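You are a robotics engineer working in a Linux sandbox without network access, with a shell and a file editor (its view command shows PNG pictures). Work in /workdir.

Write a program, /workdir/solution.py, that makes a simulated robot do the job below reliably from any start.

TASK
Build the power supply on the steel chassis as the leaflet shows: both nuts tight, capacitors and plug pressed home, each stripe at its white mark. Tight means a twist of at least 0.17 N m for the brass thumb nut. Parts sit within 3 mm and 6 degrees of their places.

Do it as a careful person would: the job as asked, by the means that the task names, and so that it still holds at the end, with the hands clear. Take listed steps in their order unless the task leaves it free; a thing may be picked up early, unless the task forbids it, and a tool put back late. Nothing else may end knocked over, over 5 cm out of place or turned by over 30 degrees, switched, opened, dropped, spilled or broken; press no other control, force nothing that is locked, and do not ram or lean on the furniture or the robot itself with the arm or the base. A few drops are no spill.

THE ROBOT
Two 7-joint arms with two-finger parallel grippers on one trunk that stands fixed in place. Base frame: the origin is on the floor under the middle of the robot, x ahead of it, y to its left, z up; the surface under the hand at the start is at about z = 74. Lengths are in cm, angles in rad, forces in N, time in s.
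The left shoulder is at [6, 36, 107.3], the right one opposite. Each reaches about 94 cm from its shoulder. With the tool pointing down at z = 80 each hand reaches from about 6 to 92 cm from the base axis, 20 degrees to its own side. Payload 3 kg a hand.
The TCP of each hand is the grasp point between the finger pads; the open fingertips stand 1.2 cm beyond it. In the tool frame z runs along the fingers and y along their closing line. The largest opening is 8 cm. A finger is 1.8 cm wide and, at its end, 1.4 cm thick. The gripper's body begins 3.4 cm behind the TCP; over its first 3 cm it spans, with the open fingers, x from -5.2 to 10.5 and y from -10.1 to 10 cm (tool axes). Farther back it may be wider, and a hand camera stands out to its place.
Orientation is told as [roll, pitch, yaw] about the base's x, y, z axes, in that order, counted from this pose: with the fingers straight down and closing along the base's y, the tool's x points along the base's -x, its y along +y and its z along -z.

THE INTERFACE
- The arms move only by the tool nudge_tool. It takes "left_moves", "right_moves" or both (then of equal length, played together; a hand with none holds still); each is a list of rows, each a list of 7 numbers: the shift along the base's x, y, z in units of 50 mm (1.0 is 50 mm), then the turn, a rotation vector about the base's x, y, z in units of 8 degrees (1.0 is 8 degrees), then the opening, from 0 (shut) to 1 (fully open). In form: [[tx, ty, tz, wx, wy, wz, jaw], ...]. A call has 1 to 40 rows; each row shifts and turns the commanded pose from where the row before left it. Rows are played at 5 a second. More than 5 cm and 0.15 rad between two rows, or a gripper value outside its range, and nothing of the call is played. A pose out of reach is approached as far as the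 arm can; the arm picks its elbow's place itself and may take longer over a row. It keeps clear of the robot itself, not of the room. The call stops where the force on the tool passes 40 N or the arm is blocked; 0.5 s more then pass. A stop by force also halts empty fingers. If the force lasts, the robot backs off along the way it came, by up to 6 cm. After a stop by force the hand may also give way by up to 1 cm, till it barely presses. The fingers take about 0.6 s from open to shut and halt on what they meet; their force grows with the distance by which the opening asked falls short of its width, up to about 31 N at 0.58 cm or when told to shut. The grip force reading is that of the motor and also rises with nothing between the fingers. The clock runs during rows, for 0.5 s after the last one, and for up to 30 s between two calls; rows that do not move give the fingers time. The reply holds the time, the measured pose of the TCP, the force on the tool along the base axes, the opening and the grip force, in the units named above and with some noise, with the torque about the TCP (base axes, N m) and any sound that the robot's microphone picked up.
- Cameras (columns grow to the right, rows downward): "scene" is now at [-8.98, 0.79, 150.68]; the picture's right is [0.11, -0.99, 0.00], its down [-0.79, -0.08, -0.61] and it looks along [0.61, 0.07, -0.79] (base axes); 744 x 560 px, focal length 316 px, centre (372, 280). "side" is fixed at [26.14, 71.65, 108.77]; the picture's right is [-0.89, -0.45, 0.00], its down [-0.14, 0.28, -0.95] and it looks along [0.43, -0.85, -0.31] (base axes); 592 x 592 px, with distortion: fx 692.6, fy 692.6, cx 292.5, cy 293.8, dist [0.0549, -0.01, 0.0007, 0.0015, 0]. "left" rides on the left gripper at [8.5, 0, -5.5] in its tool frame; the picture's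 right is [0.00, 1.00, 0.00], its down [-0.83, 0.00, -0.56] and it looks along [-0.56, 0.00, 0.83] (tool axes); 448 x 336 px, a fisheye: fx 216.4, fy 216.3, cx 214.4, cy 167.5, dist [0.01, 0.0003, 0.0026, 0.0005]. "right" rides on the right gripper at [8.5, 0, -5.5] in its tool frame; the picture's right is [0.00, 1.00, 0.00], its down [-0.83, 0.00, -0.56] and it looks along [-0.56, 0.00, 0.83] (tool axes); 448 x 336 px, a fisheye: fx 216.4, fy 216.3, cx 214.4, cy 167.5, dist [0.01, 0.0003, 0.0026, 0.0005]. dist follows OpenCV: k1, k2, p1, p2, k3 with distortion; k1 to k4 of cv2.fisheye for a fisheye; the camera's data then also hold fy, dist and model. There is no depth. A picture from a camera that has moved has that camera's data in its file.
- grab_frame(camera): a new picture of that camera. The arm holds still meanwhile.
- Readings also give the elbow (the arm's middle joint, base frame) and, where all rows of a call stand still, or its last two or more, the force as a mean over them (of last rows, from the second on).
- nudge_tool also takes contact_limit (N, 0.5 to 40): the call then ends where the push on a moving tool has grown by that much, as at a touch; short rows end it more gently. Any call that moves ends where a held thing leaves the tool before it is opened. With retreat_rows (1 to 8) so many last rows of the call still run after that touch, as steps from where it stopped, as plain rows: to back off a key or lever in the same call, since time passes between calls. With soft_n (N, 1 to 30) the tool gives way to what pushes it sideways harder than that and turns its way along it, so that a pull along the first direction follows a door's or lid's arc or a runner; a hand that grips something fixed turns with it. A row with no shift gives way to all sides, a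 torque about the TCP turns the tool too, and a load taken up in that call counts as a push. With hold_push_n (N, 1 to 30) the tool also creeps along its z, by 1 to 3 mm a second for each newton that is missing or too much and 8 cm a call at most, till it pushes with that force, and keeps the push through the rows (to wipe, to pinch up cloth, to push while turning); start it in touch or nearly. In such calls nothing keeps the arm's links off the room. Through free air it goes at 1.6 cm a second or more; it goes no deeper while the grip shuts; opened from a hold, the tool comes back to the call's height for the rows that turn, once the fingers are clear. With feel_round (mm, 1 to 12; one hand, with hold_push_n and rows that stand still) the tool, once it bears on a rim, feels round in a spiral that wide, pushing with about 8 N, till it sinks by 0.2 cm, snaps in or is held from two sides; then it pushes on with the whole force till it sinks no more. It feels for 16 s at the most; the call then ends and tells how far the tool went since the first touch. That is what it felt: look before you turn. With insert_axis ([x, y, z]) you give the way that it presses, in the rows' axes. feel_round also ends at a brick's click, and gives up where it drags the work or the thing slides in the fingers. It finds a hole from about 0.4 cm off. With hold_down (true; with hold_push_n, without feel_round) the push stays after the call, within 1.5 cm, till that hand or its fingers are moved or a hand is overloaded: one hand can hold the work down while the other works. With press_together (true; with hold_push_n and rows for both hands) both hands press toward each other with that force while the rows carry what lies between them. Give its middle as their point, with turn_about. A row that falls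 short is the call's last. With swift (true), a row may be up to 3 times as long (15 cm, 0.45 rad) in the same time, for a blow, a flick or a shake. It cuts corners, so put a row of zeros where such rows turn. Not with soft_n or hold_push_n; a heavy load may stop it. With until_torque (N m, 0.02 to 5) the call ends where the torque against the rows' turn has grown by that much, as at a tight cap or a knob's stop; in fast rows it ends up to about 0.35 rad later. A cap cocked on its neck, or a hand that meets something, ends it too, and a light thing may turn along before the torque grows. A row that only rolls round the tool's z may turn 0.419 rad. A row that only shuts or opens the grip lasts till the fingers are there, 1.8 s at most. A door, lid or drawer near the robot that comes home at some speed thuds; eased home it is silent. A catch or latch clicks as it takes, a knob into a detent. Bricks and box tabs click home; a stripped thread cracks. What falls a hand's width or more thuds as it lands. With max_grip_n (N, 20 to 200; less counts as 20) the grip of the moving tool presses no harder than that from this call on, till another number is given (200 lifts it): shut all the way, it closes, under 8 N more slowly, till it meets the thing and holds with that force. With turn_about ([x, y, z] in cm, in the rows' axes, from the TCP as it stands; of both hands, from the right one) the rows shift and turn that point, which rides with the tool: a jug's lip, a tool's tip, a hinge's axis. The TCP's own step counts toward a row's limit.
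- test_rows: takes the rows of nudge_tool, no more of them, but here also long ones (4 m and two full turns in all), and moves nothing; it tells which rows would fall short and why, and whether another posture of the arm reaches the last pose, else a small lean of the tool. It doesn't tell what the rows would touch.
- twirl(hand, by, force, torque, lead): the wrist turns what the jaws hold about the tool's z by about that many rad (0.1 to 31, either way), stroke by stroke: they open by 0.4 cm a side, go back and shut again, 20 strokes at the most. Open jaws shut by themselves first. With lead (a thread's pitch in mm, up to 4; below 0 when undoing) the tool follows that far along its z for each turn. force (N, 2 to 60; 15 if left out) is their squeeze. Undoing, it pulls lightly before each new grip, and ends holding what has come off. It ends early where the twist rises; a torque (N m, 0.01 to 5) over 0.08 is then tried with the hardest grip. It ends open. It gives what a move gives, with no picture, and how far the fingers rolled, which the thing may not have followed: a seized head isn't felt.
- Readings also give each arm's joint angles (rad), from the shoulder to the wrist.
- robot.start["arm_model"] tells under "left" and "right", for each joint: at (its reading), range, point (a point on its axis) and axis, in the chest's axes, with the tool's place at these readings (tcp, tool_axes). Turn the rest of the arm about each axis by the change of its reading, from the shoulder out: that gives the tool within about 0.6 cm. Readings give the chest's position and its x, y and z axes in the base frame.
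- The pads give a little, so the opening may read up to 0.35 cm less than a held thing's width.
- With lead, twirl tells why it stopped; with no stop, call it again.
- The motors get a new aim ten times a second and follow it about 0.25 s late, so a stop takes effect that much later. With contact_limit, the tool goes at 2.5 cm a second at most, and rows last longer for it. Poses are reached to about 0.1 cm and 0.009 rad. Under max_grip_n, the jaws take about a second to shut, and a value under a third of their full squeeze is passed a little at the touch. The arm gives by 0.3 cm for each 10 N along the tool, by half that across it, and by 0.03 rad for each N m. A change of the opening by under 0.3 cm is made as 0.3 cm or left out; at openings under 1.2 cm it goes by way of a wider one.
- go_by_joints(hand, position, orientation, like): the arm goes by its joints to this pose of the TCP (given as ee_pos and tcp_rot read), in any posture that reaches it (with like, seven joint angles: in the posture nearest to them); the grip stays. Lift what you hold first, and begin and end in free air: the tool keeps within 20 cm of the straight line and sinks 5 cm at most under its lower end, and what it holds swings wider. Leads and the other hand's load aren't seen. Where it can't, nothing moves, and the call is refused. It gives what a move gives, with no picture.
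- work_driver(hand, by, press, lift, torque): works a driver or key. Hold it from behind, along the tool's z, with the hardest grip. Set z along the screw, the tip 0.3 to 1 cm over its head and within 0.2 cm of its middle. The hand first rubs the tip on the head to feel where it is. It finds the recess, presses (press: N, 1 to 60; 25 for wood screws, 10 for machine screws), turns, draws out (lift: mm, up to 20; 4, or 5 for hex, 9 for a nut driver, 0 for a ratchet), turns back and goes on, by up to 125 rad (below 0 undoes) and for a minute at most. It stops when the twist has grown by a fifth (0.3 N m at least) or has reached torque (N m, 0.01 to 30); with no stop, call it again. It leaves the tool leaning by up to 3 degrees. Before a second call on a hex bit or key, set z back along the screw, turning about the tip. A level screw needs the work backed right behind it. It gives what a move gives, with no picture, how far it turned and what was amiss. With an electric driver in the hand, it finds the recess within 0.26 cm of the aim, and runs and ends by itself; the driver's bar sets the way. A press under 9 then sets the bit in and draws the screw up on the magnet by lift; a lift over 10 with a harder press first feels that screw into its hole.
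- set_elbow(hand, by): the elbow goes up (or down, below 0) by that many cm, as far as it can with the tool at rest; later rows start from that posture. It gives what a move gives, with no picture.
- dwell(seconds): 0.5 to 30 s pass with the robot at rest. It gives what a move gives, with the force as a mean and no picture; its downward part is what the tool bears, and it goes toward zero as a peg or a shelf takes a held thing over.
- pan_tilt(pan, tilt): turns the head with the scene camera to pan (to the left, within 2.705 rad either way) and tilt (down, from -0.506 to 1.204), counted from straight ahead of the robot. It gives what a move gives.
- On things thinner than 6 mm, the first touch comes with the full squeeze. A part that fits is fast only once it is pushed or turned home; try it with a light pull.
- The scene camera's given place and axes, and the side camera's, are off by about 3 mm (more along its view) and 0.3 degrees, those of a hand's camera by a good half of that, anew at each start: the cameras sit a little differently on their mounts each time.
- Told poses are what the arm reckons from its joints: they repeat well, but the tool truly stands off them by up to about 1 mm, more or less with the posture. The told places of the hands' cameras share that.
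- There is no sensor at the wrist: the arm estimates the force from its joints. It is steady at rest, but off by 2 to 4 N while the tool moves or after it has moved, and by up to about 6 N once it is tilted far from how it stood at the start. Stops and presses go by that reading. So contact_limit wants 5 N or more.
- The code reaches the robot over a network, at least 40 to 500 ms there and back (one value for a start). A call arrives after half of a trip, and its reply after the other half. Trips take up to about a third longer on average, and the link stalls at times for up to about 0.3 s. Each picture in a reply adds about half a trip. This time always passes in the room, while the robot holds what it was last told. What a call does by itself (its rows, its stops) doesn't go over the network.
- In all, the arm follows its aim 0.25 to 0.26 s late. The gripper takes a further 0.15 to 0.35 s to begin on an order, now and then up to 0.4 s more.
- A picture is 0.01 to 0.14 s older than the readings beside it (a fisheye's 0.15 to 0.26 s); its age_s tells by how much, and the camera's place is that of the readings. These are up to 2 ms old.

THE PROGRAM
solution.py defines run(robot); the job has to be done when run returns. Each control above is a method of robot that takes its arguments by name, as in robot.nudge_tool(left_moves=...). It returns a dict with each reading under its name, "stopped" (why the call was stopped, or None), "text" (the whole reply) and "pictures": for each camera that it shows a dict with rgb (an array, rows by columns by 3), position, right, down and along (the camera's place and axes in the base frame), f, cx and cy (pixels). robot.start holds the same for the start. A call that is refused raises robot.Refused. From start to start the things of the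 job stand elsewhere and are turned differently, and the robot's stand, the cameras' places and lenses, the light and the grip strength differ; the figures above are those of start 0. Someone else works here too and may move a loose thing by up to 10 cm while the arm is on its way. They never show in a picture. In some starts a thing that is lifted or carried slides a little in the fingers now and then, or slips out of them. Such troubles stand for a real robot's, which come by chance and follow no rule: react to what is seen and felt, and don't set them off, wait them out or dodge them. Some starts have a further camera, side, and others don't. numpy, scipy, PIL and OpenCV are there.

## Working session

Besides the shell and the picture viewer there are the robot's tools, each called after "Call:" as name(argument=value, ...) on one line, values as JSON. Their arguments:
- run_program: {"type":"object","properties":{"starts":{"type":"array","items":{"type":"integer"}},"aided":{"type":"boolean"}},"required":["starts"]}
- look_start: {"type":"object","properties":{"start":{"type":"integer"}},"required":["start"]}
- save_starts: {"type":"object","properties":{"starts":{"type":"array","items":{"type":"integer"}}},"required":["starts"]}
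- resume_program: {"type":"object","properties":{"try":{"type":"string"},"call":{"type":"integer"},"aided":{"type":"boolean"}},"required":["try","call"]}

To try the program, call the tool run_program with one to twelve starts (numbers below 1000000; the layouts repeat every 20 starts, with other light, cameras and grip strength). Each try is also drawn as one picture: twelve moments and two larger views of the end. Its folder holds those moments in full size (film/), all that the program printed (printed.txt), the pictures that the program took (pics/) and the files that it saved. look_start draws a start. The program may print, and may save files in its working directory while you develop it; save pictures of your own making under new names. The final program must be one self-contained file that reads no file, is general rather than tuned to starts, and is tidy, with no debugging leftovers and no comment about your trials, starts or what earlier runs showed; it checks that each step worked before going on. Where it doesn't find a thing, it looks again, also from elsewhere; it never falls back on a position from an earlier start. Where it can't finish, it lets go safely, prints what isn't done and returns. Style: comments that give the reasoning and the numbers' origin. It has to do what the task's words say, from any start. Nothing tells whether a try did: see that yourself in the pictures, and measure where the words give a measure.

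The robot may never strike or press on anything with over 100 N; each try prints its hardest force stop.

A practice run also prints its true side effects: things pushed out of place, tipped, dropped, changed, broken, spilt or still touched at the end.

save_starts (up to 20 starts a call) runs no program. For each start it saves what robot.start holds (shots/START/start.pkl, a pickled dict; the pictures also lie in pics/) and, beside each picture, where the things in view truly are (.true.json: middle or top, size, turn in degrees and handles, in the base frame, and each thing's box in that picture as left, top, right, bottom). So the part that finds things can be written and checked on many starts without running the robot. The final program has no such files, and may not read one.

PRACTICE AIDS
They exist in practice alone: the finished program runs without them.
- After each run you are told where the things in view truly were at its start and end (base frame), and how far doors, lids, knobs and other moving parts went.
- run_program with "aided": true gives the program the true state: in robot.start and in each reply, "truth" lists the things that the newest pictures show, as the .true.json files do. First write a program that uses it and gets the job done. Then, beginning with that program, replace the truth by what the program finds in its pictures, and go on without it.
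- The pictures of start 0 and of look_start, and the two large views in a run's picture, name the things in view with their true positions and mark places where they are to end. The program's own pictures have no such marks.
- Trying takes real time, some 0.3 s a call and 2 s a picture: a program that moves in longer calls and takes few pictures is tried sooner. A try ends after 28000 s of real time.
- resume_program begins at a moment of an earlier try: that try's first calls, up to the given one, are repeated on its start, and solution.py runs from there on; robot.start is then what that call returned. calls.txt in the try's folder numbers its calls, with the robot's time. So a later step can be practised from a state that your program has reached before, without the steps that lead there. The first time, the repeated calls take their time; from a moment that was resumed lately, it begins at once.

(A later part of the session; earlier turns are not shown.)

```bash
cd /workdir && cat src/20_shapes.py src/25_kinds.py src/70_planning.py
```

```text
# ---------------------------------------------------------------------------- shapes
# The kit's sizes, as measured in close pictures. Each part's origin is the middle of its foot;
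# that of the chassis is on the table, under the middle of its circuit board.

PLATE_TOP, BOARD_TOP, BLOCK_TOP, PEG_TOP = 1.6, 2.4, 1.4, 2.2
LONG_STUD, SHORT_STUD = (-15.4, 0, 6.2), (-7.4, 0, 3.4)   # their tips, on the chassis
CAPACITOR_SEATS, PLUG_SEAT = (3.5, -0.5), -4.3            # along the chassis's y
CAPACITOR_RESTS, PLUG_REST = (0.0, 6.0), -5.8             # along the wooden block's y
PLUG_PINS = -0.762, -0.254, 0.762                         # 5.08 mm pitch; the gap is the key


def chassis_solids():
    """The plate's edges are bevelled; this is the sharp box that looks most like it."""
    return [box("steel", around(-8, 11.41), 5.92, (0.4, 1.57)), box("green", 3.1, 5.6, (1.57, BOARD_TOP)),
            *(rod("stud", 0.24, (1.57, z), x, faceted=False) for x, _, z in (LONG_STUD, SHORT_STUD))]


def board_print():
    """The top of the circuit board, then the flat marks on it."""
    top, flat = BOARD_TOP, around(BOARD_TOP, 0.002)
    solids = [box("face", 2.95, (-5.4, 5.45), flat),
              *(box("track", around(x, 0.115), (-3.7, 5), flat, False) for x in (-2.5, 2.5))]
    holes = [(x, PLUG_SEAT) for x in PLUG_PINS]
    for y in CAPACITOR_SEATS:
        solids += [spot("ring", 1.565, top, y=y), spot("inside", 1.505, top, y=y, layer=2),
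                   box("white", 0.62, around(y - 1.85, 0.215), flat, False)]
        holes += [(0, y - 0.5), (0, y + 0.5)]
    for x, y in holes:
        solids += [spot("pad", 0.223, top, x, y, layer=3), spot("hole", 0.143, top, x, y, layer=4)]
    return solids


def block_print():
    """The top of the wooden block, then the mouths of its holes."""
    return [box("face", 2.5, 8.2, around(BLOCK_TOP, 0.002)),
            *(spot(f"rest {y}", 0.735, BLOCK_TOP, y=y) for y in CAPACITOR_RESTS),
            *(spot("holes", 0.205, BLOCK_TOP, x, PLUG_REST) for x in PLUG_PINS)]


def block_solids():
    return [box("wood", 2.8, 8.5, (0, BLOCK_TOP)), *block_print()[1:]]


def disc_solids(radius):
    return [rod("disc", radius, (0, 0.29), faceted=False), spot("hole", 0.29, 0.29)]


def transformer_solids():
    """The winding's rounded edge is drawn in steps."""
    edge, height = 0.68, 3.0
    steps = [(2.21 + edge * np.cos(angle), edge * (1 - np.sin(angle)))
             for angle in np.radians([10, 30, 45, 60, 75, 90])]
    return [*(rod("copper", radius, (z, height - z), faceted=False) for radius, z in steps),
            rod("tape", 2.91, (1.05, 2.02), faceted=False), spot("core", 1.34, height),
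            spot("eye", 0.47, height, layer=2), spot("hole", 0.23, height, layer=3)]


def sink_solids():
    return [box("base", 2.84, 2.195, (0, 0.21)), spot("hole", 0.35, 0.21),
            *(box("fin", around(side * x, 0.07), 2.2, (0, 2.06))
              for side in (-1, 1) for x in (1.68, 2.22, 2.78))]


def rectifier_solids():
    top, tabs = 0.865, (0.865, 1.87)
    solids = [box("case", 1.42, 1.42, (0, top)), box("core", 0.945, 0.945, around(top, 0.002), False),
              spot("eye", 0.41, top, layer=2), spot("hole", 0.33, top, layer=3)]
    for side in (-1, 1):
        solids += [box("tab", (side * 0.6, side * 1.24), around(side, 0.04), tabs),
                   box("tab", around(-side, 0.04), (side * 0.6, side * 1.24), tabs)]
    return solids


def nut_solids():
    return [rod("head", 1.266, (1.48, 2.4)), rod("shank", 0.51, (0, 1.48)), spot("hole", 0.257, 2.4)]


def capacitor_solids():
    """The stripe faces -y, as the white marks lie; it is drawn as a thinner rod that peeps out."""
    return [rod("sleeve", 1.49, (0.08, 4.12)), rod("sleeve", 1.41, (0, 4.2)), spot("lid", 1.17, 4.2),
            rod("stripe", 1.35, (0.19, 4.01), y=-0.17, faceted=False),
            box("tab", 0.465, (-0.79, -1.49), around(4.2, 0.02), False),
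            *(rod("pin", 0.07, (-0.6, 0), y=y, faceted=False) for y in (-0.5, 0.5))]


def plug_solids():
    """The wire entries face -y, off the board's edge."""
    solids = [box("body", 1.183, 0.671, (0, 1.79))]
    for x in PLUG_PINS:
        solids += [rod("pin", 0.07, (-0.69, 0), x, faceted=False), spot("screw", 0.165, 1.79, x),
                   box("entry", around(x, 0.177), around(-0.671, 0.002), (0.535, 1.025), False)]
    return solids


def finger_solids(opening):
    """In the tool's axes; a finger thickens toward its root."""
    solids = []
    for side in (-1, 1):
        face = side * opening / 2
        solids += [box("pad", 0.92, (face - side * 0.05, face + side * 1.5), (-0.8, 1.22)),
                   box("neck", 1.05, (face + side * 0.2, face + side * 2.2), (-0.6, -1.8)),
                   box("root", 1.1, (face + side * 0.2, face + side * 2.8), (-1.5, -3.4))]
    return solids


def palm_solids():
    return [box("palm", 2.3, 10.15, (-3.35, -6))]


def body_solids():
    """All of the hand behind the fingers, as far as touches on a table at many leans show it."""
    return [*palm_solids(), box("palm", 3.2, 10.15, (-6, -11)),
            box("socket", (-5.25, -2.3), 2, (-4.5, -9)), box("flange", 5.5, 5.5, (-11, -20)),
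            box("camera", (2.3, 8), 4.5, (-3.5, -6)), box("camera", (8, 9.2), 4.5, (-4.5, -6)),
            box("camera", (3.2, 10.5), 4.5, (-6, -9))]


# ---------------------------------------------------------------------------- kinds of parts

def on_side(solids, *turns):
    """The poses in which the solids lie on a level top after each of these turns (degrees)."""
    poses = [turn(x=x * DEG) @ turn(z=z * DEG) for x, z in turns]
    points = np.vstack([corners(solid) for solid in solids])
    return [raised(pose, -apply(pose, points)[:, 2].min()) for pose in poses]


X, Y, Z = (1, 0, 0), (0, 1, 0), (0, 0, 1)


class Grip(namedtuple("Grip", "line width low high point makeshift askew", defaults=[False, 0.0])):
    """Where a part can be held: the pads close along line (None: any way across a round part) on
    faces that reach from low to high, best with the TCP at point. A makeshift grip is only good
    for getting the part out of a corner; jaws that come askew turn the part as they close."""

    def heading(self, pose):
        """The heading of the line, or None for an upright round part."""
        if self.line:
            x, y, _ = pose[:3, :3] @ self.line
            return np.arctan2(y, x)
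        return None if abs(pose[2, 2]) > 0.95 else heading(pose, 2) + np.pi / 2

    def span(self):
        """The opening at which the pads, 1.8 cm wide, first touch."""
        return (self.width + 1.8 * abs(np.sin(self.askew))) / np.cos(self.askew)

    def bite(self, held):
        """How far the faces reach in under the pads; held is the part's pose in the tool's axes."""
        faces = list(product(*map(np.unique, np.linspace(self.low, self.high, 7).T)))
        x, _, z = apply(held, faces).T
        return np.minimum(0.9 - abs(x), np.minimum(1.2 - z, z + 0.8)).max()

    def squeezed(self, tool, pose):
        """The part in the tool's axes once the jaws have shut: in their middle, and square to them."""
        middle, line = shift(*apply(pose, np.mean([self.low, self.high], 0))), self.heading(pose)
        askew = 0 if line is None else wrap(heading(tool, 1) - line, np.pi)
        pivot = inv(tool) @ middle
        return shift(0, -pivot[1, 3], 0) @ pivot @ turn(z=askew) @ inv(middle) @ pose


def round_grip(width, low, high, height):
    return Grip(None, width, (0, 0, low), (0, 0, high), (0, 0, height))


def also_askew(*grips):
    return [*grips, *(grip._replace(makeshift=True, askew=angle * DEG)
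                      for grip in grips for angle in (-30, -15, 15, 30))]


class Kind:
    """What is known of a part beforehand.

    The paints named in marks have the first of its colours, by which it is found; usual_match is how well its
    drawing tends to match a picture. It looks the same after a turn by period about its z (0:
    after any). rests are the ways it is laid out, tumbles those that only a fall leads to.
    """

    def __init__(self, name, solids, colours, marks, usual_match, period,
                 grips=(), rests=(np.eye(4),), tumbles=()):
        self.name, self.solids, self.usual_match = name, solids, usual_match
        self.colours, self.colour = colours, colours[0]
        self.period, self.grips, self.rests = period, grips, list(rests)
        self.tumbles = on_side(solids, *tumbles)
        paints = list(dict.fromkeys(solid.paint for solid in solids))
        self.marked_faces = [1 + 3 * paints.index(mark) + side for mark in marks for side in range(3)]
        self.marked = [solid for solid in solids if solid.paint in marks]
        self.middle = np.mean(bounds(self.marked), 0)
        self.points = np.vstack([corners(solid) for solid in solids])


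def nearest_alike(kind, pose, other):
    """Of the poses in which the kind looks the same, the one that is turned least from the other."""
    (a, b), (c, d) = (inv(other) @ pose)[:2, :2]
    angle = np.arctan2(c - b, a + d)
    return pose @ turn(z=(wrap(angle, kind.period) if kind.period else 0) - angle)


def disc_kind(name, radius, colour):
    return Kind(name, disc_solids(radius), [colour], ["disc"], 0.6, 0,
                [round_grip(2 * radius, 0, 0.29, 0.75)], [np.eye(4), shift(0, 0, PEG_TOP)])


CHASSIS = Kind("chassis", chassis_solids(), ["green", "grey"], ["green"], 0.45, FULL_TURN)
BLOCK = Kind("wooden block", block_solids(), ["wood", "brass"], ["wood"], 0.65, FULL_TURN)
RUBBER_DISC, STEEL_DISC = disc_kind("rubber disc", 2.6, "dark"), disc_kind("steel disc", 2.4, "grey")
TRANSFORMER = Kind("transformer", transformer_solids(), ["orange", "brass"], ["copper"], 0.32, 0,
                   [round_grip(5.8, 1.0, 1.6, 1.6)], tumbles=[(90, 0)])
SINK = Kind("heat sink", sink_solids(), ["dark"], ["base", "fin"], 0.65, np.pi,
            [Grip(X, 5.7, (0, -1, 0), (0, 1, 2), (0, 0, 1.5)),
             *(Grip(Y, 4.4, (x, 0, 0), (x, 0, 2), (x, 0, 1.4)) for x in (-2.0, 2.0))],
            tumbles=[(90, 0), (90, 90), (180, 0)])
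RECTIFIER = Kind("rectifier", rectifier_solids(), ["dark", "grey"], ["core"], 0.45, np.pi / 2,
                 also_askew(*(Grip(line, 2.84, (-0.7, -0.7, 0), (0.7, 0.7, 0.86), (0, 0, 1.3))
                              for line in (X, Y))),
                 tumbles=[(90, 0), (180, 0)])
NUT = Kind("thumb nut", nut_solids(), ["brass"], ["head", "shank"], 0.5, 0,
           [round_grip(2.5, 1.5, 2.4, 2.55)], tumbles=[(63, 0), (90, 0), (180, 0)])
CAPACITOR = Kind("capacitor", capacitor_solids(), ["blue"], ["sleeve"], 0.4, FULL_TURN,
                 also_askew(round_grip(3.0, 1.0, 3.6, 2.7),
                            *(Grip(Z, 4.2, (0, 0, 2.1), (x, y, 2.1), (x, y, 2.1), True)
                              for x, y in ((-1.42, 0), (1.42, 0), (0, -1.42), (0, 1.42)))),
                 [shift(0, 0, BLOCK_TOP), *on_side(capacitor_solids(), (90, 90), (90, -90))],
                 tumbles=[(90, 0), (90, 180), (180, 0)])
PLUG = Kind("plug", plug_solids(), ["orange"], ["body"], 0.45, FULL_TURN,
            also_askew(Grip(X, 2.37, (0, -0.65, 0), (0, 0.65, 1.75), (0, 0, 1.1)),
                       *(Grip(Z, 1.8, (-1.1, -0.65, 0.9), (1.1, 0.65, 0.9), (0, y, 0.9), True)
                         for y in (-1.35, 1.35))),
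            [shift(0, 0, BLOCK_TOP), *on_side(plug_solids(), (90, 180))],
            tumbles=[(90, 0), (90, 90), (90, -90), (180, 0)])


# ---------------------------------------------------------------------------- planning

@lru_cache(maxsize=None)
def hand_points(shut, opened):
    """Points on the fingers from one opening to the other, and on the rest of the hand."""
    return cloud(finger_solids(shut) + finger_solids(opened), 0.65), cloud(body_solids(), 1.3)


class Room:
    """How high the bench is everywhere, with a margin. A hand that is clear of that is also
    clear all the way up, and all the way down to there."""

    def __init__(self, bench, but=None, margin=0.0):
        self.heights = bench.heights(but)
        # Off the mat lie the neighbours' leads and cardboard, up to 1.3 cm high.
        self.for_body = spread_out(np.maximum(self.heights, 1.3 * ~bench.mat), 3 + margin / CELL) + 0.25 + margin
        self.for_fingers = spread_out(self.heights, 1 + margin / CELL) + 0.12 + margin

    @staticmethod
    def depth(heights, points, poses):
        points = points @ poses[:, :3, :3].transpose(0, 2, 1) + poses[:, None, :3, 3]
        return (heights[cells(points)] - points[..., 2]).max(1)

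    def lack(self, poses, shut, opened, load=None):
        """By how much the hand, with the points of its load, is too low at each of the poses."""
        poses = np.reshape(poses, (-1, 4, 4))
        fingers, body = hand_points(round(shut, 1), round(opened, 1))
        fingers = fingers if load is None else np.vstack([fingers, load])
        return np.maximum(self.depth(self.for_fingers, fingers, poses),
                          self.depth(self.for_body, body, poses))

    def free_spots(self, mat, count):
        """The places on the mat that are farthest from everything, within easy reach."""
        free = cv2.distanceTransform((self.heights <= 0).astype(np.uint8), cv2.DIST_L2, 5) * CELL
        inland = cv2.distanceTransform(mat.astype(np.uint8), cv2.DIST_L2, 5) * CELL
        worth = np.minimum(free, 12) - 0.08 * norm(MAP - [48, -8], axis=-1) - 99 * (inland < 4)
        worth[free < 3.5] = -99
        for _ in range(count):
            cell = np.unravel_index(worth.argmax(), worth.shape)
            if worth[cell] > -50:
                yield shift(*MAP[cell], 0)
            worth[norm(MAP - MAP[cell], axis=-1) < 9] = -99


def holds(grips, pose, leans):
    """The ways to grip a part as it rests, with a level closing line: grip and tool pose."""
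    for grip in grips:
        line, point = grip.heading(pose), apply(pose, grip.point)
        upended = grip.line and abs(pose[2, :3] @ grip.line) > 0.3
        # A grip on the ends has to stay above the pins.
        if upended or grip.line == Z and point[2] < pose[2, 3] + 1:
            continue
        yaws = (heading(pose) + np.arange(24) * FULL_TURN / 24 if line is None
                else line + grip.askew + np.array([-0.5, 0.5]) * np.pi)
        for yaw, lean in product(yaws, leans):
            yield grip, placed(attitude(yaw, lean * DEG), point)


def allowed_drop(kind):
    """The fingertips reach below a disc, so it slides down the last bit of its stud by itself."""
    return 0.7 if kind in (RUBBER_DISC, STEEL_DISC) else 0


def lean_and_roll(pose):
    return np.arctan2(pose[2, 0], -pose[2, 2]), np.arcsin(np.clip(pose[2, 1], -1, 1))


def strain(hand, room, poses):
    """How awkward the arm stands at the poses, which it passes in turn; inf where it cannot."""
    chain, cost = hand.chain, 0.0
    joints, last = chain.rest, chain.tool
    for pose in poses:
        joints, last = chain.follow(joints, chain.line(last, pose, 8, 0.3)), pose
        if joints is None:
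            return np.inf
        to_stop = np.minimum(joints - chain.limits[:, 0], chain.limits[:, 1] - joints)
        to_stop[3] = min(to_stop[3], joints[3] - 0.6)      # a straight elbow cannot feel or steer
        to_stop[4:] -= 0.15                                # the wrist's angles are less well foreseen
        wrist = chain.forward(joints)[1][5]
        shell = wrist + 7.5 * np.array([[0, 0, -1], [1, 0, 0], [0.7, 0, -0.7], [0, -0.7, -0.7]])
        if to_stop.min() < 0.07 or (room.for_body[cells(shell)] > shell[:, 2]).any():
            return np.inf
        cost += (0.2 / (to_stop + 0.03)).sum() + (norm((wrist - chain.points[0])[:2]) / 65) ** 4
    return cost


# pick and place are poses of the tool; goal is that of the part.
Move = namedtuple("Move", "cost hand grip gap pick place goal")

UPRIGHT, LEANS = (0,), range(-35, 56, 5)     # farther, camera or socket would touch the table
RELEASE_GAP = 0.35


def carries(room, grips, pose, goals, leans, drop=0.0):
    """Every grip by which a part can go from its pose to one of the goals.

    It may be let go by drop above the goal.
    """
    moves = []
    for grip, pick in holds(grips, pose, leans):
        lean, roll = lean_and_roll((goals @ inv(grip.squeezed(pick, pose))).transpose(1, 2, 0))
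        some = (abs(roll) < 0.3) & (-39 * DEG < lean) & (lean < 56 * DEG)
        if not some.any():
            continue
        # The fingers come down with a good gap to the part if that costs no height.
        lift, gap = min((max(room.lack(pick, grip.width, grip.span() + 2 * gap)[0], 0) - 0.1 * gap, gap)
                        for gap in (0.8, 0.35))
        pick = raised(pick, lift + 0.1 * gap)
        held = grip.squeezed(pick, pose)
        enough = min(0.42, 0.5 * norm(np.subtract(grip.high, grip.low)))
        if grip.bite(held) < enough:
            continue
        places = goals[some] @ inv(held)
        lacks = np.maximum(room.lack(places, grip.width, grip.width + 2 * RELEASE_GAP) - drop, 0)
        for goal, place, lack, end_lean in zip(goals[some], places, lacks, lean[some]):
            higher = inv(place) @ raised(place, lack)
            bite = grip.bite(inv(higher) @ held)
            if bite >= enough:
                cost = 3 * (0.9 - bite) + lift + lack - gap + grip.makeshift + 2 * abs(grip.askew)
                cost += abs(lean_and_roll(pick)[0]) + abs(end_lean)
                moves.append(Move(cost, None, grip, gap, pick @ higher, place @ higher, goal))
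    return moves


def best_move(hands, room, moves):
    """The move and hand that do best when the arm's posture is counted in, or None."""
    def rough_cost(hand, move):
        """The wrist's turn and the reach, which are quick to tell."""
        ends = move.pick, move.place
        twist = [hand.chain.coordinates(end)[3] - hand.chain.middle_yaw(end) for end in ends]
        reach = [norm(end[:2, 3] - hand.chain.points[0, :2]) for end in ends]
        return move.cost + 0.08 * np.square(twist).sum() + (max(reach) / 75) ** 4 + 0.5 * hand.parked

    best, ranked = None, sorted(product(hands, moves), key=lambda pair: rough_cost(*pair))
    for number, (hand, move) in enumerate(ranked[:60]):
        cost = rough_cost(hand, move) + strain(hand, room, [move.pick, move.place])
        if cost < (best.cost if best else np.inf):
            best = move._replace(cost=cost, hand=hand)
        if best and number > 6:
            break
    return best


# Where a part is to go: its pose on a base (None for the table), how far above that it first
# meets a stud or the holes, and how it gets from there into place.
Seat = namedtuple("Seat", "base pose entry way")


def ways_round(pose, period):
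    return np.array([pose @ turn(z=yaw) for yaw in np.arange(0, FULL_TURN - 0.01, period or np.pi / 12)])


class Planner:
    """Chooses the next move that brings a part nearer to its seat on the chassis."""

    def __init__(self, bench, hands, part, seat):
        self.bench, self.hands, self.kind, self.seat = bench, hands, part.kind, seat
        self.room = Room(bench, but=part)

    def best(self, pose, seats, leans, makeshift=False):
        """The best move to any of the seats, each given with its poses; and that seat."""
        found, grips = [], [grip for grip in self.kind.grips if makeshift or not grip.makeshift]
        for seat, goals in seats:
            moves = carries(self.room, grips, pose, goals, leans, allowed_drop(self.kind))
            found.append((best_move(self.hands, self.room, moves), seat))
        return min((pair for pair in found if pair[0]), key=lambda pair: pair[0].cost, default=None)

    def on_table(self, rests, spots):
        return [(Seat(None, None, 0, "lay"), ways_round(spot, 0) @ rest)
                for spot in self.room.free_spots(self.bench.mat, spots) for rest in rests]

    def stands(self):
        """Where the part can stand upright; one with pins only in the block's holes."""
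        if self.kind not in (CAPACITOR, PLUG):
            return self.on_table([np.eye(4)], 3)
        block = self.bench.block
        rests, period = ((PLUG_REST,), FULL_TURN) if self.kind is PLUG else (CAPACITOR_RESTS, 0)
        rests = [shift(0, y, BLOCK_TOP) for y in rests]
        return [(Seat(block, rest, 0.7, "stand"), ways_round(block.pose @ rest, period)) for rest in rests
                if self.room.heights[cells((block.pose @ rest)[:3, 3])] < BLOCK_TOP + 1]

    def forward(self, pose):
        """A move to the seat; for a part that is not upright, one that rights it by a quarter turn."""
        if tilt(pose) < 0.3:
            goals = ways_round(self.seat.base.pose @ self.seat.pose, self.kind.period)
            return self.best(pose, [(self.seat, goals)], UPRIGHT)
        if tilt(pose) < 1.8:
            return self.best(pose, self.stands(), LEANS)
        sides = [rest for rest in self.kind.rests + self.kind.tumbles if 1.3 < tilt(rest) < 1.8]
        return self.best(pose, self.on_table(sides, 2), LEANS)

    def sideways(self, pose):
        """A move to a free spot, and a heading there, from which the part can go forward."""
        rest = min(self.kind.rests + self.kind.tumbles, key=lambda rest: norm(rest[2, :3] - pose[2, :3]))
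        for seat, goals in self.on_table([rest], 4) if tilt(pose) > 0.3 else self.stands():
            onward = [(self.forward(goal), goal) for goal in goals[::2]]
            onward = sorted((plan[0].cost, number, goal) for number, (plan, goal) in enumerate(onward) if plan)
            for count in (3, len(onward)) if onward else ():
                goals = np.array([goal for *_, goal in onward[:count]])
                plan = self.best(pose, [(seat, goals)], LEANS[1::2], makeshift=True)
                if plan:
                    return plan
        return None

    def next_move(self, pose):
        return self.forward(pose) or self.sideways(pose)


def steps(chassis):
    """The leaflet's steps 2 to 9: what goes where on the chassis."""
    def on_stud(stud, z, way="thread"):
        return Seat(chassis, shift(*stud[:2], z), stud[2] - z, way)

    def on_board(y):
        return Seat(chassis, shift(0, y, BOARD_TOP), 0.7, "press")

    return [(RUBBER_DISC, on_stud(LONG_STUD, PLATE_TOP)), (TRANSFORMER, on_stud(LONG_STUD, 1.9)),
            (RUBBER_DISC, on_stud(LONG_STUD, 4.9)), (STEEL_DISC, on_stud(LONG_STUD, 5.2)),
            (SINK, on_stud(SHORT_STUD, PLATE_TOP)), (RECTIFIER, on_stud(SHORT_STUD, 1.8)),
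            # The low nut goes first: the palm that turns it sweeps over the long stud.
            (NUT, on_stud(SHORT_STUD, 2.7, "screw")), (NUT, on_stud(LONG_STUD, 5.5, "screw")),
            *((CAPACITOR, on_board(y)) for y in CAPACITOR_SEATS), (PLUG, on_board(PLUG_SEAT))]
```

```bash
cd /workdir && cat src/30_vision.py
```

```text
# ---------------------------------------------------------------------------- pictures

def cast(solids, pose, camera, rays):
    """Which face each ray (3 x n, camera axes) meets, 0 for none, and at what distance."""
    seen_from = (inv(pose) @ camera).astype(np.float32)
    eye, rays = seen_from[:3, 3], seen_from[:3, :3] @ rays
    rays[rays == 0] = 1e-9
    face = np.zeros(rays.shape[1], np.int16)
    depth = np.full(rays.shape[1], 1e4, np.float32)
    paints = list(dict.fromkeys(solid.paint for solid in solids))
    for solid in solids:
        middle, half = (solid.low + solid.high) / 2 - eye, (solid.high - solid.low) / 2
        tangent = middle @ middle - half @ half     # only rays through its bounding ball count
        some = np.flatnonzero(middle @ rays > (np.sqrt(tangent) if tangent > 0 else -1e4))
        way = rays[:, some]
        centre, reach = middle[:, None] / way, np.abs(half[:, None] / way)
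        enter, leave = centre - reach, centre + reach
        if solid.round:
            flat = way[0] ** 2 + way[1] ** 2
            nearest = (middle[0] * way[0] + middle[1] * way[1]) / flat
            chord = half[0] ** 2 * flat - (middle[0] * way[1] - middle[1] * way[0]) ** 2
            chord = np.sign(chord) * np.sqrt(np.abs(chord)) / flat
            enter[:2], leave[:2] = nearest - chord, nearest + chord
        first = enter.max(0)
        hit = (first > 0) & (first < leave.min(0)) & (first < depth[some])
        side = enter[:, hit].argmax(0) if solid.faceted else 0
        face[some[hit]] = 1 + 3 * paints.index(solid.paint) + side
        depth[some[hit]] = first[hit]
    return face, depth


class Lens(namedtuple("Lens", "fx fy cx cy dist width height")):
    """A hand camera's fisheye, after OpenCV's model."""

    def stretch(self, angle):
        return 1 + sum(k * angle ** (2 * i + 2) for i, k in enumerate(self.dist))

    def rays(self, u, v):
        x, y = (np.ravel(u) - self.cx) / self.fx, (np.ravel(v) - self.cy) / self.fy
        angle = radius = np.hypot(x, y) + 1e-9
        for _ in range(3):
            angle = radius / self.stretch(angle)
        side = np.sin(angle) / radius
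        return np.array([x * side, y * side, np.cos(angle)], np.float32)

    def pixels(self, points):
        x, y, z = np.moveaxis(points, -1, 0)
        radius = np.hypot(x, y) + 1e-9
        angle = np.arctan2(radius, z)
        scale = angle * self.stretch(angle) / radius
        return np.stack([self.cx + self.fx * scale * x, self.cy + self.fy * scale * y], -1)

    @lru_cache(maxsize=4)
    def all_rays(self):
        return self.rays(*np.meshgrid(np.arange(self.width), np.arange(self.height)))


def told_camera(picture):
    pose = shift(*picture["position"])
    axes = np.array([picture["right"], picture["down"], picture["along"]]).T
    pose[:3, :3] = Rotation.from_matrix(axes).as_matrix()
    return pose


def blurred(image, sigma):
    return cv2.GaussianBlur(image, (0, 0), sigma)


def spread_out(image, radius):
    """The greatest value within so many pixels."""
    ball = cv2.getStructuringElement(cv2.MORPH_ELLIPSE, (2 * round(radius) + 1,) * 2)
    return cv2.dilate(image.astype(np.float32), ball)


# Red and blue over green, after a white balance on the fingers, as measured on the kit; and the
# same for its glossy parts where the lamp's glare washes them out.
TINTS = {"grey": (1.0, 1.0), "mat": (0.84, 1.03), "green": (0.57, 0.71), "blue": (0.8, 1.5),
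         "orange": (1.94, 0.43), "brass": (1.25, 0.47), "wood": (1.32, 0.66)}
GLARED = {"green": (0.84, 0.81), "blue": (0.95, 1.35), "orange": (1.65, 0.66), "brass": (1.06, 0.56)}


class View:
    """A hand camera's picture and its pose. clear tells which pixels are to be looked at; scenery,
    by numbers below 0, which faces of known things they show; alike, where those have the colour
    of the thing looked for."""

    def __init__(self, picture, side, tool, mount, opening):
        self.rgb = picture["rgb"].astype(np.float32)
        height, width = self.rgb.shape[:2]
        self.lens = Lens(picture["f"], picture["fy"], picture["cx"], picture["cy"],
                         tuple(picture["dist"]), width, height)
        self.side, self.tool, self.camera = side, tool, tool @ mount
        # The lens's circle ends about 60 degrees off its axis.
        self.clear = self.lens.all_rays()[2].reshape(height, width) > np.cos(57 * DEG)
        self.scenery, self.alike = np.zeros((height, width), np.int16), np.zeros((height, width), bool)
        self.hand = palm_solids() + finger_solids(opening)
        self.hide(self.hand, tool)
        self.colours = self.sort_colours(self.outline(finger_solids(opening), tool))

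    def sort_colours(self, fingers):
        """A mask for each colour's name, and the log of the brightness over the picture's median."""
        smooth = np.log(blurred(self.rgb, 0.8) + 3)
        smooth -= np.median(smooth[fingers], 0)
        red, light, blue = np.moveaxis(smooth - np.median(smooth[self.clear][:, 1]), -1, 0)
        misses = [np.hypot(red - light - np.log(r), blue - light - np.log(b))
                  for r, b in (*TINTS.values(), *GLARED.values())]
        nearest, nearest_of_all = np.argmin(misses[:len(TINTS)], 0), np.argmin(misses, 0)
        masks = {name: nearest == i for i, name in enumerate(TINTS)}
        for i, name in enumerate(GLARED, len(TINTS)):
            masks[name] |= nearest_of_all == i
        # Rubber has about 0.45 of the median brightness; under 0.3 a faint tint is only grain.
        masks["dark"] = masks["grey"] & (light < np.log(0.66)) | masks["mat"] & (light < np.log(0.3))
        masks["grey"] &= ~masks["dark"]
        return {"light": light, **masks}

    def faces_and_depth(self, solids, pose):
        return [image.reshape(self.clear.shape) for image in cast(solids, pose, self.camera, self.lens.all_rays())]

    def outline(self, solids, pose):
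        return self.faces_and_depth(solids, pose)[0] > 0

    def hide(self, solids, pose):
        self.clear = self.clear & (spread_out(self.outline(solids, pose), 2) == 0)

    def within(self, mask):
        """A copy of this view that shows only these pixels."""
        part = copy(self)
        part.clear = self.clear & mask
        return part

    def pixels(self, points):
        return self.lens.pixels(apply(inv(self.camera), points))

    def on_level(self, u, v, z):
        """Where the rays of these pixels cross the height z."""
        rays = (self.camera[:3, :3] @ self.lens.rays(u, v)).T
        reach = (z - self.camera[2, 3]) / np.minimum(rays[:, 2], -1e-3)
        return self.camera[:3, 3] + reach[:, None] * rays


def slopes(image):
    return [cv2.Sobel(image, cv2.CV_32F, dx, 1 - dx, ksize=1, scale=0.5) for dx in (1, 0)]


def dot(a, b):
    return np.einsum("...c,...c->...", a, b)


class Patch:
    """The part of a view around one thing, shrunk by a whole factor, to compare drawings with."""

    # Four rays a pixel, each in a row and a column of its own: edges move in quarter pixels.
    SAMPLES = np.array([[-1, -3], [3, -1], [1, 3], [-3, 1]]) / 8

    def __init__(self, view, solids, pose, shrink):
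        self.view, self.shrink = view, shrink
        frame = list(product(*np.linspace(*bounds(solids), 4).T))
        frame = view.pixels(apply(pose, frame))
        size = view.lens.width, view.lens.height
        left, top = np.clip(frame.min(0) - 9 * shrink, 0, size).astype(int)
        right, bottom = np.clip(frame.max(0) + 9 * shrink, 0, size).astype(int)
        self.size = rows, columns = (bottom - top) // shrink, (right - left) // shrink
        self.usable = min(self.size) > 12
        if not self.usable:
            return
        cut = np.s_[top:top + rows * shrink, left:left + columns * shrink]
        rgb, clear = (cv2.resize(image[cut].astype(np.float32), (columns, rows),
                                 interpolation=cv2.INTER_AREA) for image in (view.rgb, view.clear))
        self.rgb = blurred(rgb, 0.7)
        self.clear = (blurred(clear, 0.7) > 0.95).astype(np.float32)
        self.blur = np.hypot(0.7, 0.7 / shrink)     # ours, and about the lens's own
        u, v = np.meshgrid(left + (np.arange(columns) + 0.5) * shrink - 0.5,
                           top + (np.arange(rows) + 0.5) * shrink - 0.5)
        self.rays = np.hstack([view.lens.rays(u + du * shrink, v + dv * shrink)
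                               for du, dv in self.SAMPLES])
        self.scenery = view.scenery[v.astype(int), u.astype(int)]

    def shares(self, solids, pose):
        """How much of each pixel each face takes, and the distance of the nearest surface."""
        face, depth = cast(solids, pose, self.view.camera, self.rays)
        face = face.reshape(4, *self.size)
        face = np.where(face > 0, face, self.scenery)
        shares = {k: blurred((face == k).sum(0, dtype=np.uint8) * np.float32(0.25), self.blur)
                  for k in np.unique(face)}
        depth = depth.reshape(4, *self.size).min(0)
        return shares, np.where(depth < 1e3, depth, cv2.erode(depth, np.ones((7, 7), np.uint8)))

    def colours(self, shares):
        """Each face's colour as this picture has it: one by least squares, then its shading."""
        table = np.array([share.ravel() for share in shares.values()])
        seen = table * self.clear.ravel()
        rgb = self.rgb.reshape(-1, 3)
        mean = rgb.mean(0)
        steady = 0.2 * np.eye(len(table), dtype=np.float32)
        plain = mean + np.linalg.solve(seen @ table.T + steady, seen @ (rgb - mean))
        rest = (rgb - table.T @ plain).reshape(self.rgb.shape)
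        colours = {}
        for (k, share), colour in zip(shares.items(), plain):
            pure = np.square(np.square(share)) * self.clear
            if pure.sum() > 12:
                weight = cv2.blur(pure, (11, 11))[..., None] + 0.02
                colour = colour + cv2.blur(rest * pure[..., None], (11, 11)) / weight
            colours[k] = colour
        return colours

    def drawing(self, shares):
        """The faces in their colours, and those slopes of that which would move with the thing."""
        thing, scenery = np.zeros((2, *self.rgb.shape), np.float32)
        uncovered = np.full(self.size, 1e-4, np.float32)
        for k, colour in self.colours(shares).items():
            if k > 0:
                thing += shares[k][..., None] * colour
            else:
                scenery += shares[k][..., None] * colour
                uncovered += shares[k]
        behind = scenery / uncovered[..., None]
        return thing + scenery, [own + rim[..., None] * behind for own, rim in zip(slopes(thing), slopes(uncovered))]

    def equations(self, solids, pose, pivot):
        """Normal equations for the shift, and the turn about pivot, that fit the drawing better."""
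        shares, depth = self.shares(solids, pose)
        drawing, (across, down) = self.drawing(shares)
        miss = self.rgb - drawing
        edge = dot(across, across) + dot(down, down)
        # Faint and strong edges count alike, down to the grain of about 3 grey levels a pixel;
        # an edge that misses by over half a pixel counts less. The factor 4 makes ten pixels
        # of outline one reading that is good to 0.3 pixels.
        weight = self.clear / 4 / (blurred(edge, 1.5) + 9 + 4 * blurred(dot(miss, miss), 1.5))
        use = (depth < 1e3) & (edge > 2) & (weight > 0)
        rays = self.rays.reshape(3, 4, *self.size)[:, 0, use].T
        points = rays * depth[use][:, None].astype(float)
        lens, axes = self.view.lens, self.view.camera[:3, :3]
        here = lens.pixels(points)
        flow = np.stack([lens.pixels(points + 0.01 * axis) - here for axis in axes], -1)
        flow /= 0.01 * self.shrink
        lever = apply(self.view.camera, points) - pivot
        flow = np.concatenate([flow, np.cross(lever[:, None], flow)], -1)
        change = -(across[use][..., None] * flow[:, :1] + down[use][..., None] * flow[:, 1:])
        # What another colour of a face would explain as well says nothing about the pose.
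        table = np.array([share[use] for share in shares.values()])
        normal = (table * weight[use]) @ table.T
        normal += np.diag([(share * share * weight)[~use].sum() + 1e-4 for share in shares.values()])
        taken = np.linalg.solve(normal, (table * weight[use]) @ change.reshape(-1, 18))
        weighted = (change - (table.T @ taken).reshape(-1, 3, 6)) * weight[use][:, None, None]
        weighted = weighted.reshape(-1, 6)
        return weighted.T @ change.reshape(-1, 6), weighted.T @ miss[use].ravel()

    def agreement(self, solids, pose):
        """How many edge pixels the drawing explains, and how many there are on and by the thing."""
        shares, depth = self.shares(solids, pose)
        real = slopes(self.rgb)
        edge = sum(dot(s, s) for s in real)
        miss = sum(dot(a - b, a - b) for a, b in zip(real, slopes(self.drawing(shares)[0])))
        grain = 5 * np.quantile(edge, 0.2)      # a fifth of any patch is plain
        edge, miss = np.maximum(edge - grain, 0), np.maximum(miss - grain, 0)
        weight = self.clear * (depth < 1e3) / (blurred(np.maximum(edge, miss), 1.5) + 40)
        return np.array([((edge - miss) * weight).sum(), (edge * weight).sum()]) * self.shrink


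Fit = namedtuple("Fit", "pose gain share information")


def fit(solids, guess, views, spread, frame=None, shrinks=(2, 1), rounds=6):
    """Move a drawing of the solids from the guess until it lies on the pictures.

    spread says how far the guess may be off along and about the axes of frame (by default the
    base's axes at the thing's origin). Gives the pose, how many of the edges it explains, their
    share of all, and the inverse covariance of the six steps.
    """
    frame = shift(*guess[:3, 3]) if frame is None else frame
    prior = np.diag(1 / np.maximum(spread, 1e-5) ** 2)
    steps, pose, information, patches = np.zeros(6), guess, np.zeros((6, 6)), []
    for shrink in shrinks:
        patches = [p for p in (Patch(view, solids, pose, shrink) for view in views) if p.usable]
        for _ in range(rounds if patches else 0):
            axes = np.zeros((6, 6))
            axes[:3, :3] = frame[:3, :3]
            axes[3:, 3:] = frame[:3, :3] @ np.c_[turn(0, *steps[4:])[:3, :2], [0, 0, 1]]
            parts = [p.equations(solids, pose, apply(frame, steps[:3])) for p in patches]
            information = axes.T @ sum(part[0] for part in parts) @ axes
            pull = axes.T @ sum(part[1] for part in parts) - prior @ steps
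            # The fitted shading takes up part of a miss, so the plain step falls short.
            step = 1.2 * np.linalg.solve(information + prior, pull)
            steps += step
            pose = frame @ shift(*steps[:3]) @ turn(*steps[3:]) @ inv(frame) @ guess
            if step @ information @ step < 0.1:
                break
    gain, edges = sum((p.agreement(solids, pose) for p in patches), np.array([0.0, 10.0]))
    return Fit(pose, gain, gain / edges, information)



def edge_field(view):
    """Each pixel's edge, as a vector at twice its angle: the same in any light, on any background."""
    across, down = slopes(blurred(view.rgb, 1.0))
    doubled = np.dstack([dot(across, across) - dot(down, down), 2 * dot(across, down)])
    size = norm(doubled, axis=-1)
    return doubled / (blurred(size, 2) + 4 * np.median(size[view.clear]))[..., None]


def track_slide(solids, held, before, after):
    """How a part has slid between the pads from one view to another, by where its edges went.

    held is its pose in the tool's axes in the first view. Gives the slide in those axes, and
    the share of its edges that is found again with that slide and without any.
    """
    own, hand = (before.faces_and_depth(shape, pose)[1]
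                 for shape, pose in ((solids, before.tool @ held), (before.hand, before.tool)))
    own = np.where(own < 1e3, own, -spread_out(-own, 2))
    old, new = edge_field(before) * (own < -spread_out(-hand, 2))[..., None], edge_field(after)
    v, u = np.unravel_index(np.argsort(norm(old, axis=-1), None)[-900::2], own.shape)
    mount = inv(before.tool) @ before.camera
    points = apply(mount, before.lens.rays(u, v).T * np.minimum(own[v, u], 20)[:, None])
    middle = points.mean(0)

    def poses(slides):
        """Slides are along x, along z, and a tip about the closing line."""
        pose = np.tile(np.eye(4), (len(slides), 1, 1))
        pose[:, :3, :3] = Rotation.from_rotvec(np.outer(slides[:, 2], Y)).as_matrix()
        pose[:, [0, 2], 3] = slides[:, :2]
        return shift(*middle) @ pose @ shift(*-middle)

    def found_again(slides, field):
        seen = (inv(mount) @ poses(slides)).astype(np.float32)
        seen = points.astype(np.float32) @ seen[:, :3, :3].transpose(0, 2, 1) + seen[:, None, :3, 3]
        there = cv2.remap(field, before.lens.pixels(seen).astype(np.float32), None, cv2.INTER_LINEAR)
        return np.tensordot(there, old[v, u]) / np.square(old[v, u]).sum()

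    # From a grid of about two pixels, the best twenty are refined by ever smaller steps. Of
    # slides that look alike from the camera, the one straight down is the likeliest.
    step = np.array([0.12, 0.12, 0.08])
    slides = step * list(product(range(-12, 13), range(-10, 18), range(-6, 7)))
    down_x, _, down_z = after.tool[2, :3]
    for blur in 1.5, 1, 0.5, 0.1:
        oddness = 0.15 * (abs(slides @ [down_z, -down_x, 0]) + abs(slides[:, 2]))
        best = slides[np.argsort(oddness - found_again(slides, blurred(new, blur)))[:20]]
        step = step / 2
        slides = best[:, None] + step * list(product(range(-2, 3), repeat=3))
        slides = np.unique(slides.reshape(-1, 3).round(5), axis=0)
    return poses(best)[0], *found_again(np.array([best[0], np.zeros(3)]), new)
```

```bash
cd /workdir && cat src/50_finding.py; cat dev/rl.py dev/lg.py; ls runs | tail; grep -n "twirl" runs/017_start28/out.txt | cut -c1-200 | head
```

```text
# ---------------------------------------------------------------------------- finding things
# Maps of the bench have a row for each x and a column for each y within the arms' reach.

CELL = 0.25
MAP_CORNER = np.array([15.0, -60.0])
MAP = MAP_CORNER + CELL * np.moveaxis(np.indices((340, 480)), 0, -1)


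def cells(points):
    index = np.rint((points[..., :2] - MAP_CORNER) / CELL).astype(int)
    return tuple(np.clip(index[..., i], 0, MAP.shape[i] - 1) for i in (0, 1))


def stamp(heights, solids, pose, corner=MAP_CORNER):
    """Raise a map to each solid's top wherever that solid covers it."""
    for solid in solids:
        points = apply(pose, corners(solid))
        outline = cv2.convexHull(np.rint((points[:, :2] - corner)[:, ::-1] / CELL * 16).astype(np.int32))
        covered = cv2.fillConvexPoly(np.zeros(heights.shape, np.uint8), outline, 1, shift=4) > 0
        heights[covered] = np.maximum(heights[covered], points[:, 2].max())
    return heights


def biggest_patch(mask):
    """The hull of the largest connected part of a mask."""
    outlines = cv2.findContours(mask.astype(np.uint8), cv2.RETR_EXTERNAL, cv2.CHAIN_APPROX_SIMPLE)[0]
    patch = np.zeros(mask.shape, np.uint8)
    if outlines:
        cv2.fillConvexPoly(patch, cv2.convexHull(max(outlines, key=cv2.contourArea)), 1)
    return patch > 0


def from_above(views, colour, z):
    """A map of how much of the colour the views show at the height z; near views count most."""
    total, weights = np.zeros((2, *MAP.shape[:2]), np.float32)
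    coarse = cv2.resize(MAP, None, fx=0.25, fy=0.25, interpolation=cv2.INTER_AREA)
    coarse = np.dstack([coarse, np.full(coarse.shape[:2], z)])
    for view in views:
        nearness = (30 / np.maximum(norm(coarse - view.camera[:3, 3], axis=-1), 30)) ** 4
        table = np.dstack([view.pixels(coarse), nearness]).astype(np.float32)
        u, v, nearness = cv2.split(cv2.resize(table, None, fx=4, fy=4))
        shown, clear = (cv2.remap(image.astype(np.float32), u, v, cv2.INTER_LINEAR)
                        for image in (view.colours[colour], view.clear))
        total += shown * clear * nearness
        weights += clear * nearness
    return total / (weights + 0.01)


def shown_share(view, kind, pose):
    """How much of the thing lies in the clear part of the view."""
    pixels = view.pixels(apply(pose, list(product(*np.linspace(*bounds(kind.marked), 4).T))))
    return cv2.remap(view.clear.astype(np.float32), pixels[None].astype(np.float32), None, 0).mean()


def best_views(views, kind, pose, count=3):
    """The views that show most pixels of the thing."""
    def size(view):
        return shown_share(view, kind, pose) / norm(view.camera[:3, 3] - apply(pose, kind.middle))
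    return [view for view in sorted(views, key=size)[-count:] if shown_share(view, kind, pose) > 0.4]


def overlap(kind, pose, views):
    """How well the kind's colour fills its outline, and only that (0 to 1); and a better place."""
    low, high = bounds(kind.marked)
    frame = apply(pose, list(product(*np.linspace(low - 0.5, high + 0.5, 3).T)))
    level = apply(pose, kind.middle)[2]
    both, either, pull = 0, 1, np.zeros(3)
    for view in views:
        pixels, last = view.pixels(frame), (view.lens.width - 1, view.lens.height - 1)
        window = np.rint(np.linspace(*np.clip([pixels.min(0), pixels.max(0)], 0, last), 40))
        u, v = np.meshgrid(*window.astype(int).T)
        face = cast(kind.solids, pose, view.camera, view.lens.rays(u, v))[0].reshape(u.shape)
        drawn = np.isin(face, kind.marked_faces) & view.clear[v, u]
        beside = (spread_out(drawn, 4) > 0) & ~view.alike[v, u]
        seen = view.colours[kind.colour][v, u] & view.clear[v, u] & (beside | (face > 0))
        both, either = both + (drawn & seen).sum(), either + (drawn | seen).sum()
        if seen.any():
            ends = [view.on_level(u[mask], v[mask], level).mean(0) for mask in (drawn, seen)]
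            pull += (ends[1] - ends[0]) * (drawn | seen).sum()
    return both / either, shift(*pull / either) @ pose


Sighting = namedtuple("Sighting", "score kind pose overlap share")


def scored(kind, guess, views, spread, frame, **options):
    """Fit the kind near the guess, and score it by colour and edges: 1 is as usual."""
    found = fit(kind.solids, guess, views, spread, frame, **options)
    filled = overlap(kind, found.pose, views)[0]
    return Sighting(filled * found.share / kind.usual_match, kind, found.pose, filled, found.share)


def best_of(sightings):
    return max(filter(None, sightings), key=lambda seen: seen.score, default=None)


def sighting(kind, guess, views, rise, **options):
    """The kind near the guess as it rests on something level, whose height is known to within rise."""
    swing = 0.3 if kind.period or 0.1 < tilt(guess) < 3 else 0
    frame = shift(*apply(guess, kind.middle))
    return scored(kind, guess, views, [0.5, 0.5, rise, 0, 0, swing], frame, **options)


def fit_print(kind, guess, view, rise=0.05, tip=0.0):
    """The chassis or the block by its flat marks, which are sharper than any of its edges. In case
    it has moved too far for them, they are also tried where its colour and outline put it."""
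    moved = guess
    for _ in range(3):
        moved = overlap(kind, moved, [view])[1]
    moved = fit(kind.marked, moved, [view], [0.5, 0.5, 0, 0, 0, 0.1], shrinks=(4, 2)).pose
    face, *marks = board_print() if kind is CHASSIS else block_print()
    return max((fit(marks, pose, [view.within(view.outline([face], pose))],
                    [0.3, 0.3, rise, tip, tip, 0.02], rounds=10) for pose in (guess, moved)),
               key=lambda found: found.share)


def identify(kind, guesses, views, rise=0.15):
    """The best sighting among guesses whose place is rough and whose heading is unknown."""
    views = best_views(views, kind, guesses[0])
    size = norm(np.subtract(*bounds(kind.solids)))
    ranked = []
    for guess in guesses:
        period = FULL_TURN if 0.1 < tilt(guess) < 3 else kind.period
        middle = shift(*apply(guess, kind.middle))
        # The outline of a long thing has already told its heading, but for a half turn.
        for yaw in np.arange(0, max(period - 0.01, 0.01), np.pi if size > 12 else np.pi / 8):
            pose = overlap(kind, middle @ turn(z=yaw) @ inv(middle) @ guess, views)[1]
            ranked.append(overlap(kind, pose, views))
    ranked.sort(key=lambda entry: -entry[0])
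    distance = min((norm(view.camera[:3, 3] - guesses[0][:3, 3]) for view in views), default=30)
    shrink = int(np.clip(7 * size / distance, 1, 4))    # which leaves it about 30 pixels long
    best = best_of(sighting(kind, pose, views, rise, shrinks=(shrink,), rounds=5)
                   for filled, pose in ranked[:16] if filled > max(0.3, 0.85 * ranked[0][0]))
    return best and sighting(kind, best.pose, views, rise, shrinks=(shrink, (shrink + 1) // 2))


def likely_places(kind, rests, views, allowed, count):
    """Where the kind's colour has its outline, seen from above: lists of guesses, one a rest."""
    reach = int(norm(np.subtract(*bounds(kind.marked))) / 2 / CELL) + 6
    layers = []
    for rest in rests:
        x, y, z = apply(rest, kind.middle)
        shown = from_above(views, kind.colour, z)
        period = np.pi if kind.period or tilt(rest) > 0.1 else 0.01
        poses = [turn(z=yaw) @ shift(-x, -y, 0) @ rest for yaw in np.arange(0, period, 2 / (reach - 6))]
        scores = []
        for pose in poses:
            outline = stamp(np.zeros((2 * reach + 1,) * 2), kind.marked, pose, -reach * CELL) > 0
            inside, beside = (cv2.filter2D(shown, -1, kernel.astype(np.float32))
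                              for kernel in (outline, spread_out(outline, min(4, reach // 4)) - outline))
            scores.append(inside / (outline.sum() + beside))
        layers.append((poses, np.max(scores, 0), np.argmax(scores, 0)))
    best = np.max([score for _, score, _ in layers], 0).astype(np.float32)
    best *= allowed & (best == spread_out(best, 2 / CELL))
    for _ in range(count):
        cell = np.unravel_index(best.argmax(), best.shape)
        if best[cell] < 0.2:
            return
        yield [shift(*MAP[cell], 0) @ poses[which[cell]] for poses, _, which in layers]
        best[norm(MAP - MAP[cell], axis=-1) < 2] = 0


LEAFLET_HALF_WIDTH, LEAFLET_SLOPE = 21.0, 26.5 / 19.3


def find_leaflet(views, allowed):
    """The middle of the leaflet's foot, a step up in brightness as long as the sheet is wide."""
    light, grey = (from_above(views, colour, 0.1) for colour in ("light", "grey"))
    step = np.clip((np.roll(light, -1, 0) - np.roll(light, 1, 0)) / 0.6, 0, 1) * np.roll(grey, -3, 0)
    step *= allowed
    reach = int(LEAFLET_HALF_WIDTH / CELL)
    best, foot = 0.2, None
    for yaw in np.arange(-20, 20.1, 0.5) * DEG:
        x, y, _ = apply(turn(z=yaw), np.outer(np.arange(-reach, reach + 1), [0, 1, 0])).T + reach
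        line = np.zeros((2 * reach + 1,) * 2, np.float32)
        line[np.rint(x).astype(int), np.rint(y).astype(int)] = 1
        score = cv2.filter2D(step, -1, line / line.sum(), borderType=cv2.BORDER_CONSTANT)
        if score.max() > best:
            best = score.max()
            foot = shift(*MAP[np.unravel_index(score.argmax(), score.shape)], 0) @ turn(z=yaw)
    return foot
# offline: views from a run's log
exec(open('/workdir/dev/v1.py').read())
import re
class Run:
    def __init__(s,d):
        s.L=pickle.load(open(d+'/log.pk','rb')); s.d=d
        st=s.L[0][2]; s.mount={}; s.table={'left':74,'right':74}
        for side in ('left','right'):
            s.mount[side]=inv(s.tool(st,side,0))@told_camera(st['pictures'][side])
        if os.path.exists(d+'/cal.pk'):
            for side,(m,t) in pickle.load(open(d+'/cal.pk','rb')).items(): s.mount[side]=m; s.table[side]=t
    def tool(s,r,side,table): return raised(shift(*r[side+'_ee_pos']),-table)@turn(*r[side+'_tcp_rot'])@DOWN
    def reading(s,i):
        while 'left_ee_pos' not in s.L[i][2]: i-=1
        return s.L[i][2]
    def side(s,i): return s.L[i][1]['camera']
    def view(s,i):
        side=s.side(i); r=s.reading(i-1)
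        return View(s.L[i][2]['pictures'][side],side,s.tool(r,side,s.table[side]),s.mount[side],r[side+'_width'])
    def truth(s,i,name):
        while not any(t['name']==name for t in s.L[i][2].get('truth',[]) or []): i-=1
        return [tpose(t) for t in s.L[i][2]['truth'] if t['name']==name]
    def pics(s): return [i for i,l in enumerate(s.L) if l[0]=='grab_frame']
    def bench(s,i):
        b=Bench(); T=[]
        for l in s.L[:i+1]:
            new=l[2].get('truth') or []
            for name in {t['name'] for t in new}:
                n=[t for t in new if t['name']==name]; old=[t for t in T if t['name']==name]; cnt=2 if name in('rubber disc','brass thumb nut','blue capacitor') else 1
                old=sorted(old,key=lambda o:-min(norm(np.subtract(o['centre'],t['centre'])) for t in n))[:cnt-len(n)]
                T=[t for t in T if t['name']!=name]+n+old
        for name,K in KN.items():
            for th,t in zip(b.of_kind(K),[t for t in T if t['name']==name]): th.pose=tpose(t)
        return b
import sys,pickle,numpy as np
np.set_printoptions(precision=3,suppress=True,linewidth=220)
L=pickle.load(open(sys.argv[1]+'/log.pk','rb')); a,b=map(int,sys.argv[2:4])
prev=L[0][2]
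for i,(n,k,r) in enumerate(L):
    if 'left_ee_pos' not in r: 
        if a<=i<=b: print(i,n)
        continue
    if a<=i<=b and i:
        s=k.get('hand') or ('left' if 'left_moves' in k else 'right'); rows=np.array(k.get(s+'_moves',[[0]*7]))
        d=np.subtract(r[s+'_ee_pos'],prev[s+'_ee_pos'])
        print(i,n[:5],s[0],len(rows),'t',r['time'],'cmd',(rows[:,:3].sum(0)*5).round(2),(rows[:,3:6].sum(0)*.1396).round(3),'got',d.round(2),np.subtract(r[s+'_tcp_rot'],prev[s+'_tcp_rot']),*(('q',np.round(r[s+'_joint angles'],2)) if 'q' in sys.argv else ('p',r[s+'_ee_pos'],'F',r[s+'_wrist_force'],'w',r[s+'_width'])),'STOP' if r['stopped'] else '',{x:y for x,y in k.items() if 'moves' not in x} or '')
    prev=r
013_start28
014_start21
014_start22
014_start28
015_start22
016_start19
017_start21
017_start22
017_start28
017_start39
122:   [318 twirl t=574.8]  | fingers rolled: 9.425 / strokes: 5
128:   [339 twirl t=667.6]  | fingers rolled: 18.85 / strokes: 7
129:   [340 twirl t=715.5] the twist at the wrist rose to the torque asked for | fingers rolled: 8.831 / strokes: 5
130:#340 twirl l p[44.72 9.52 5.42] F[-0.8  2.2  0.9] w3.61 -0.28
147:   [391 twirl t=822.0]  | fingers rolled: 9.425 / strokes: 4
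```

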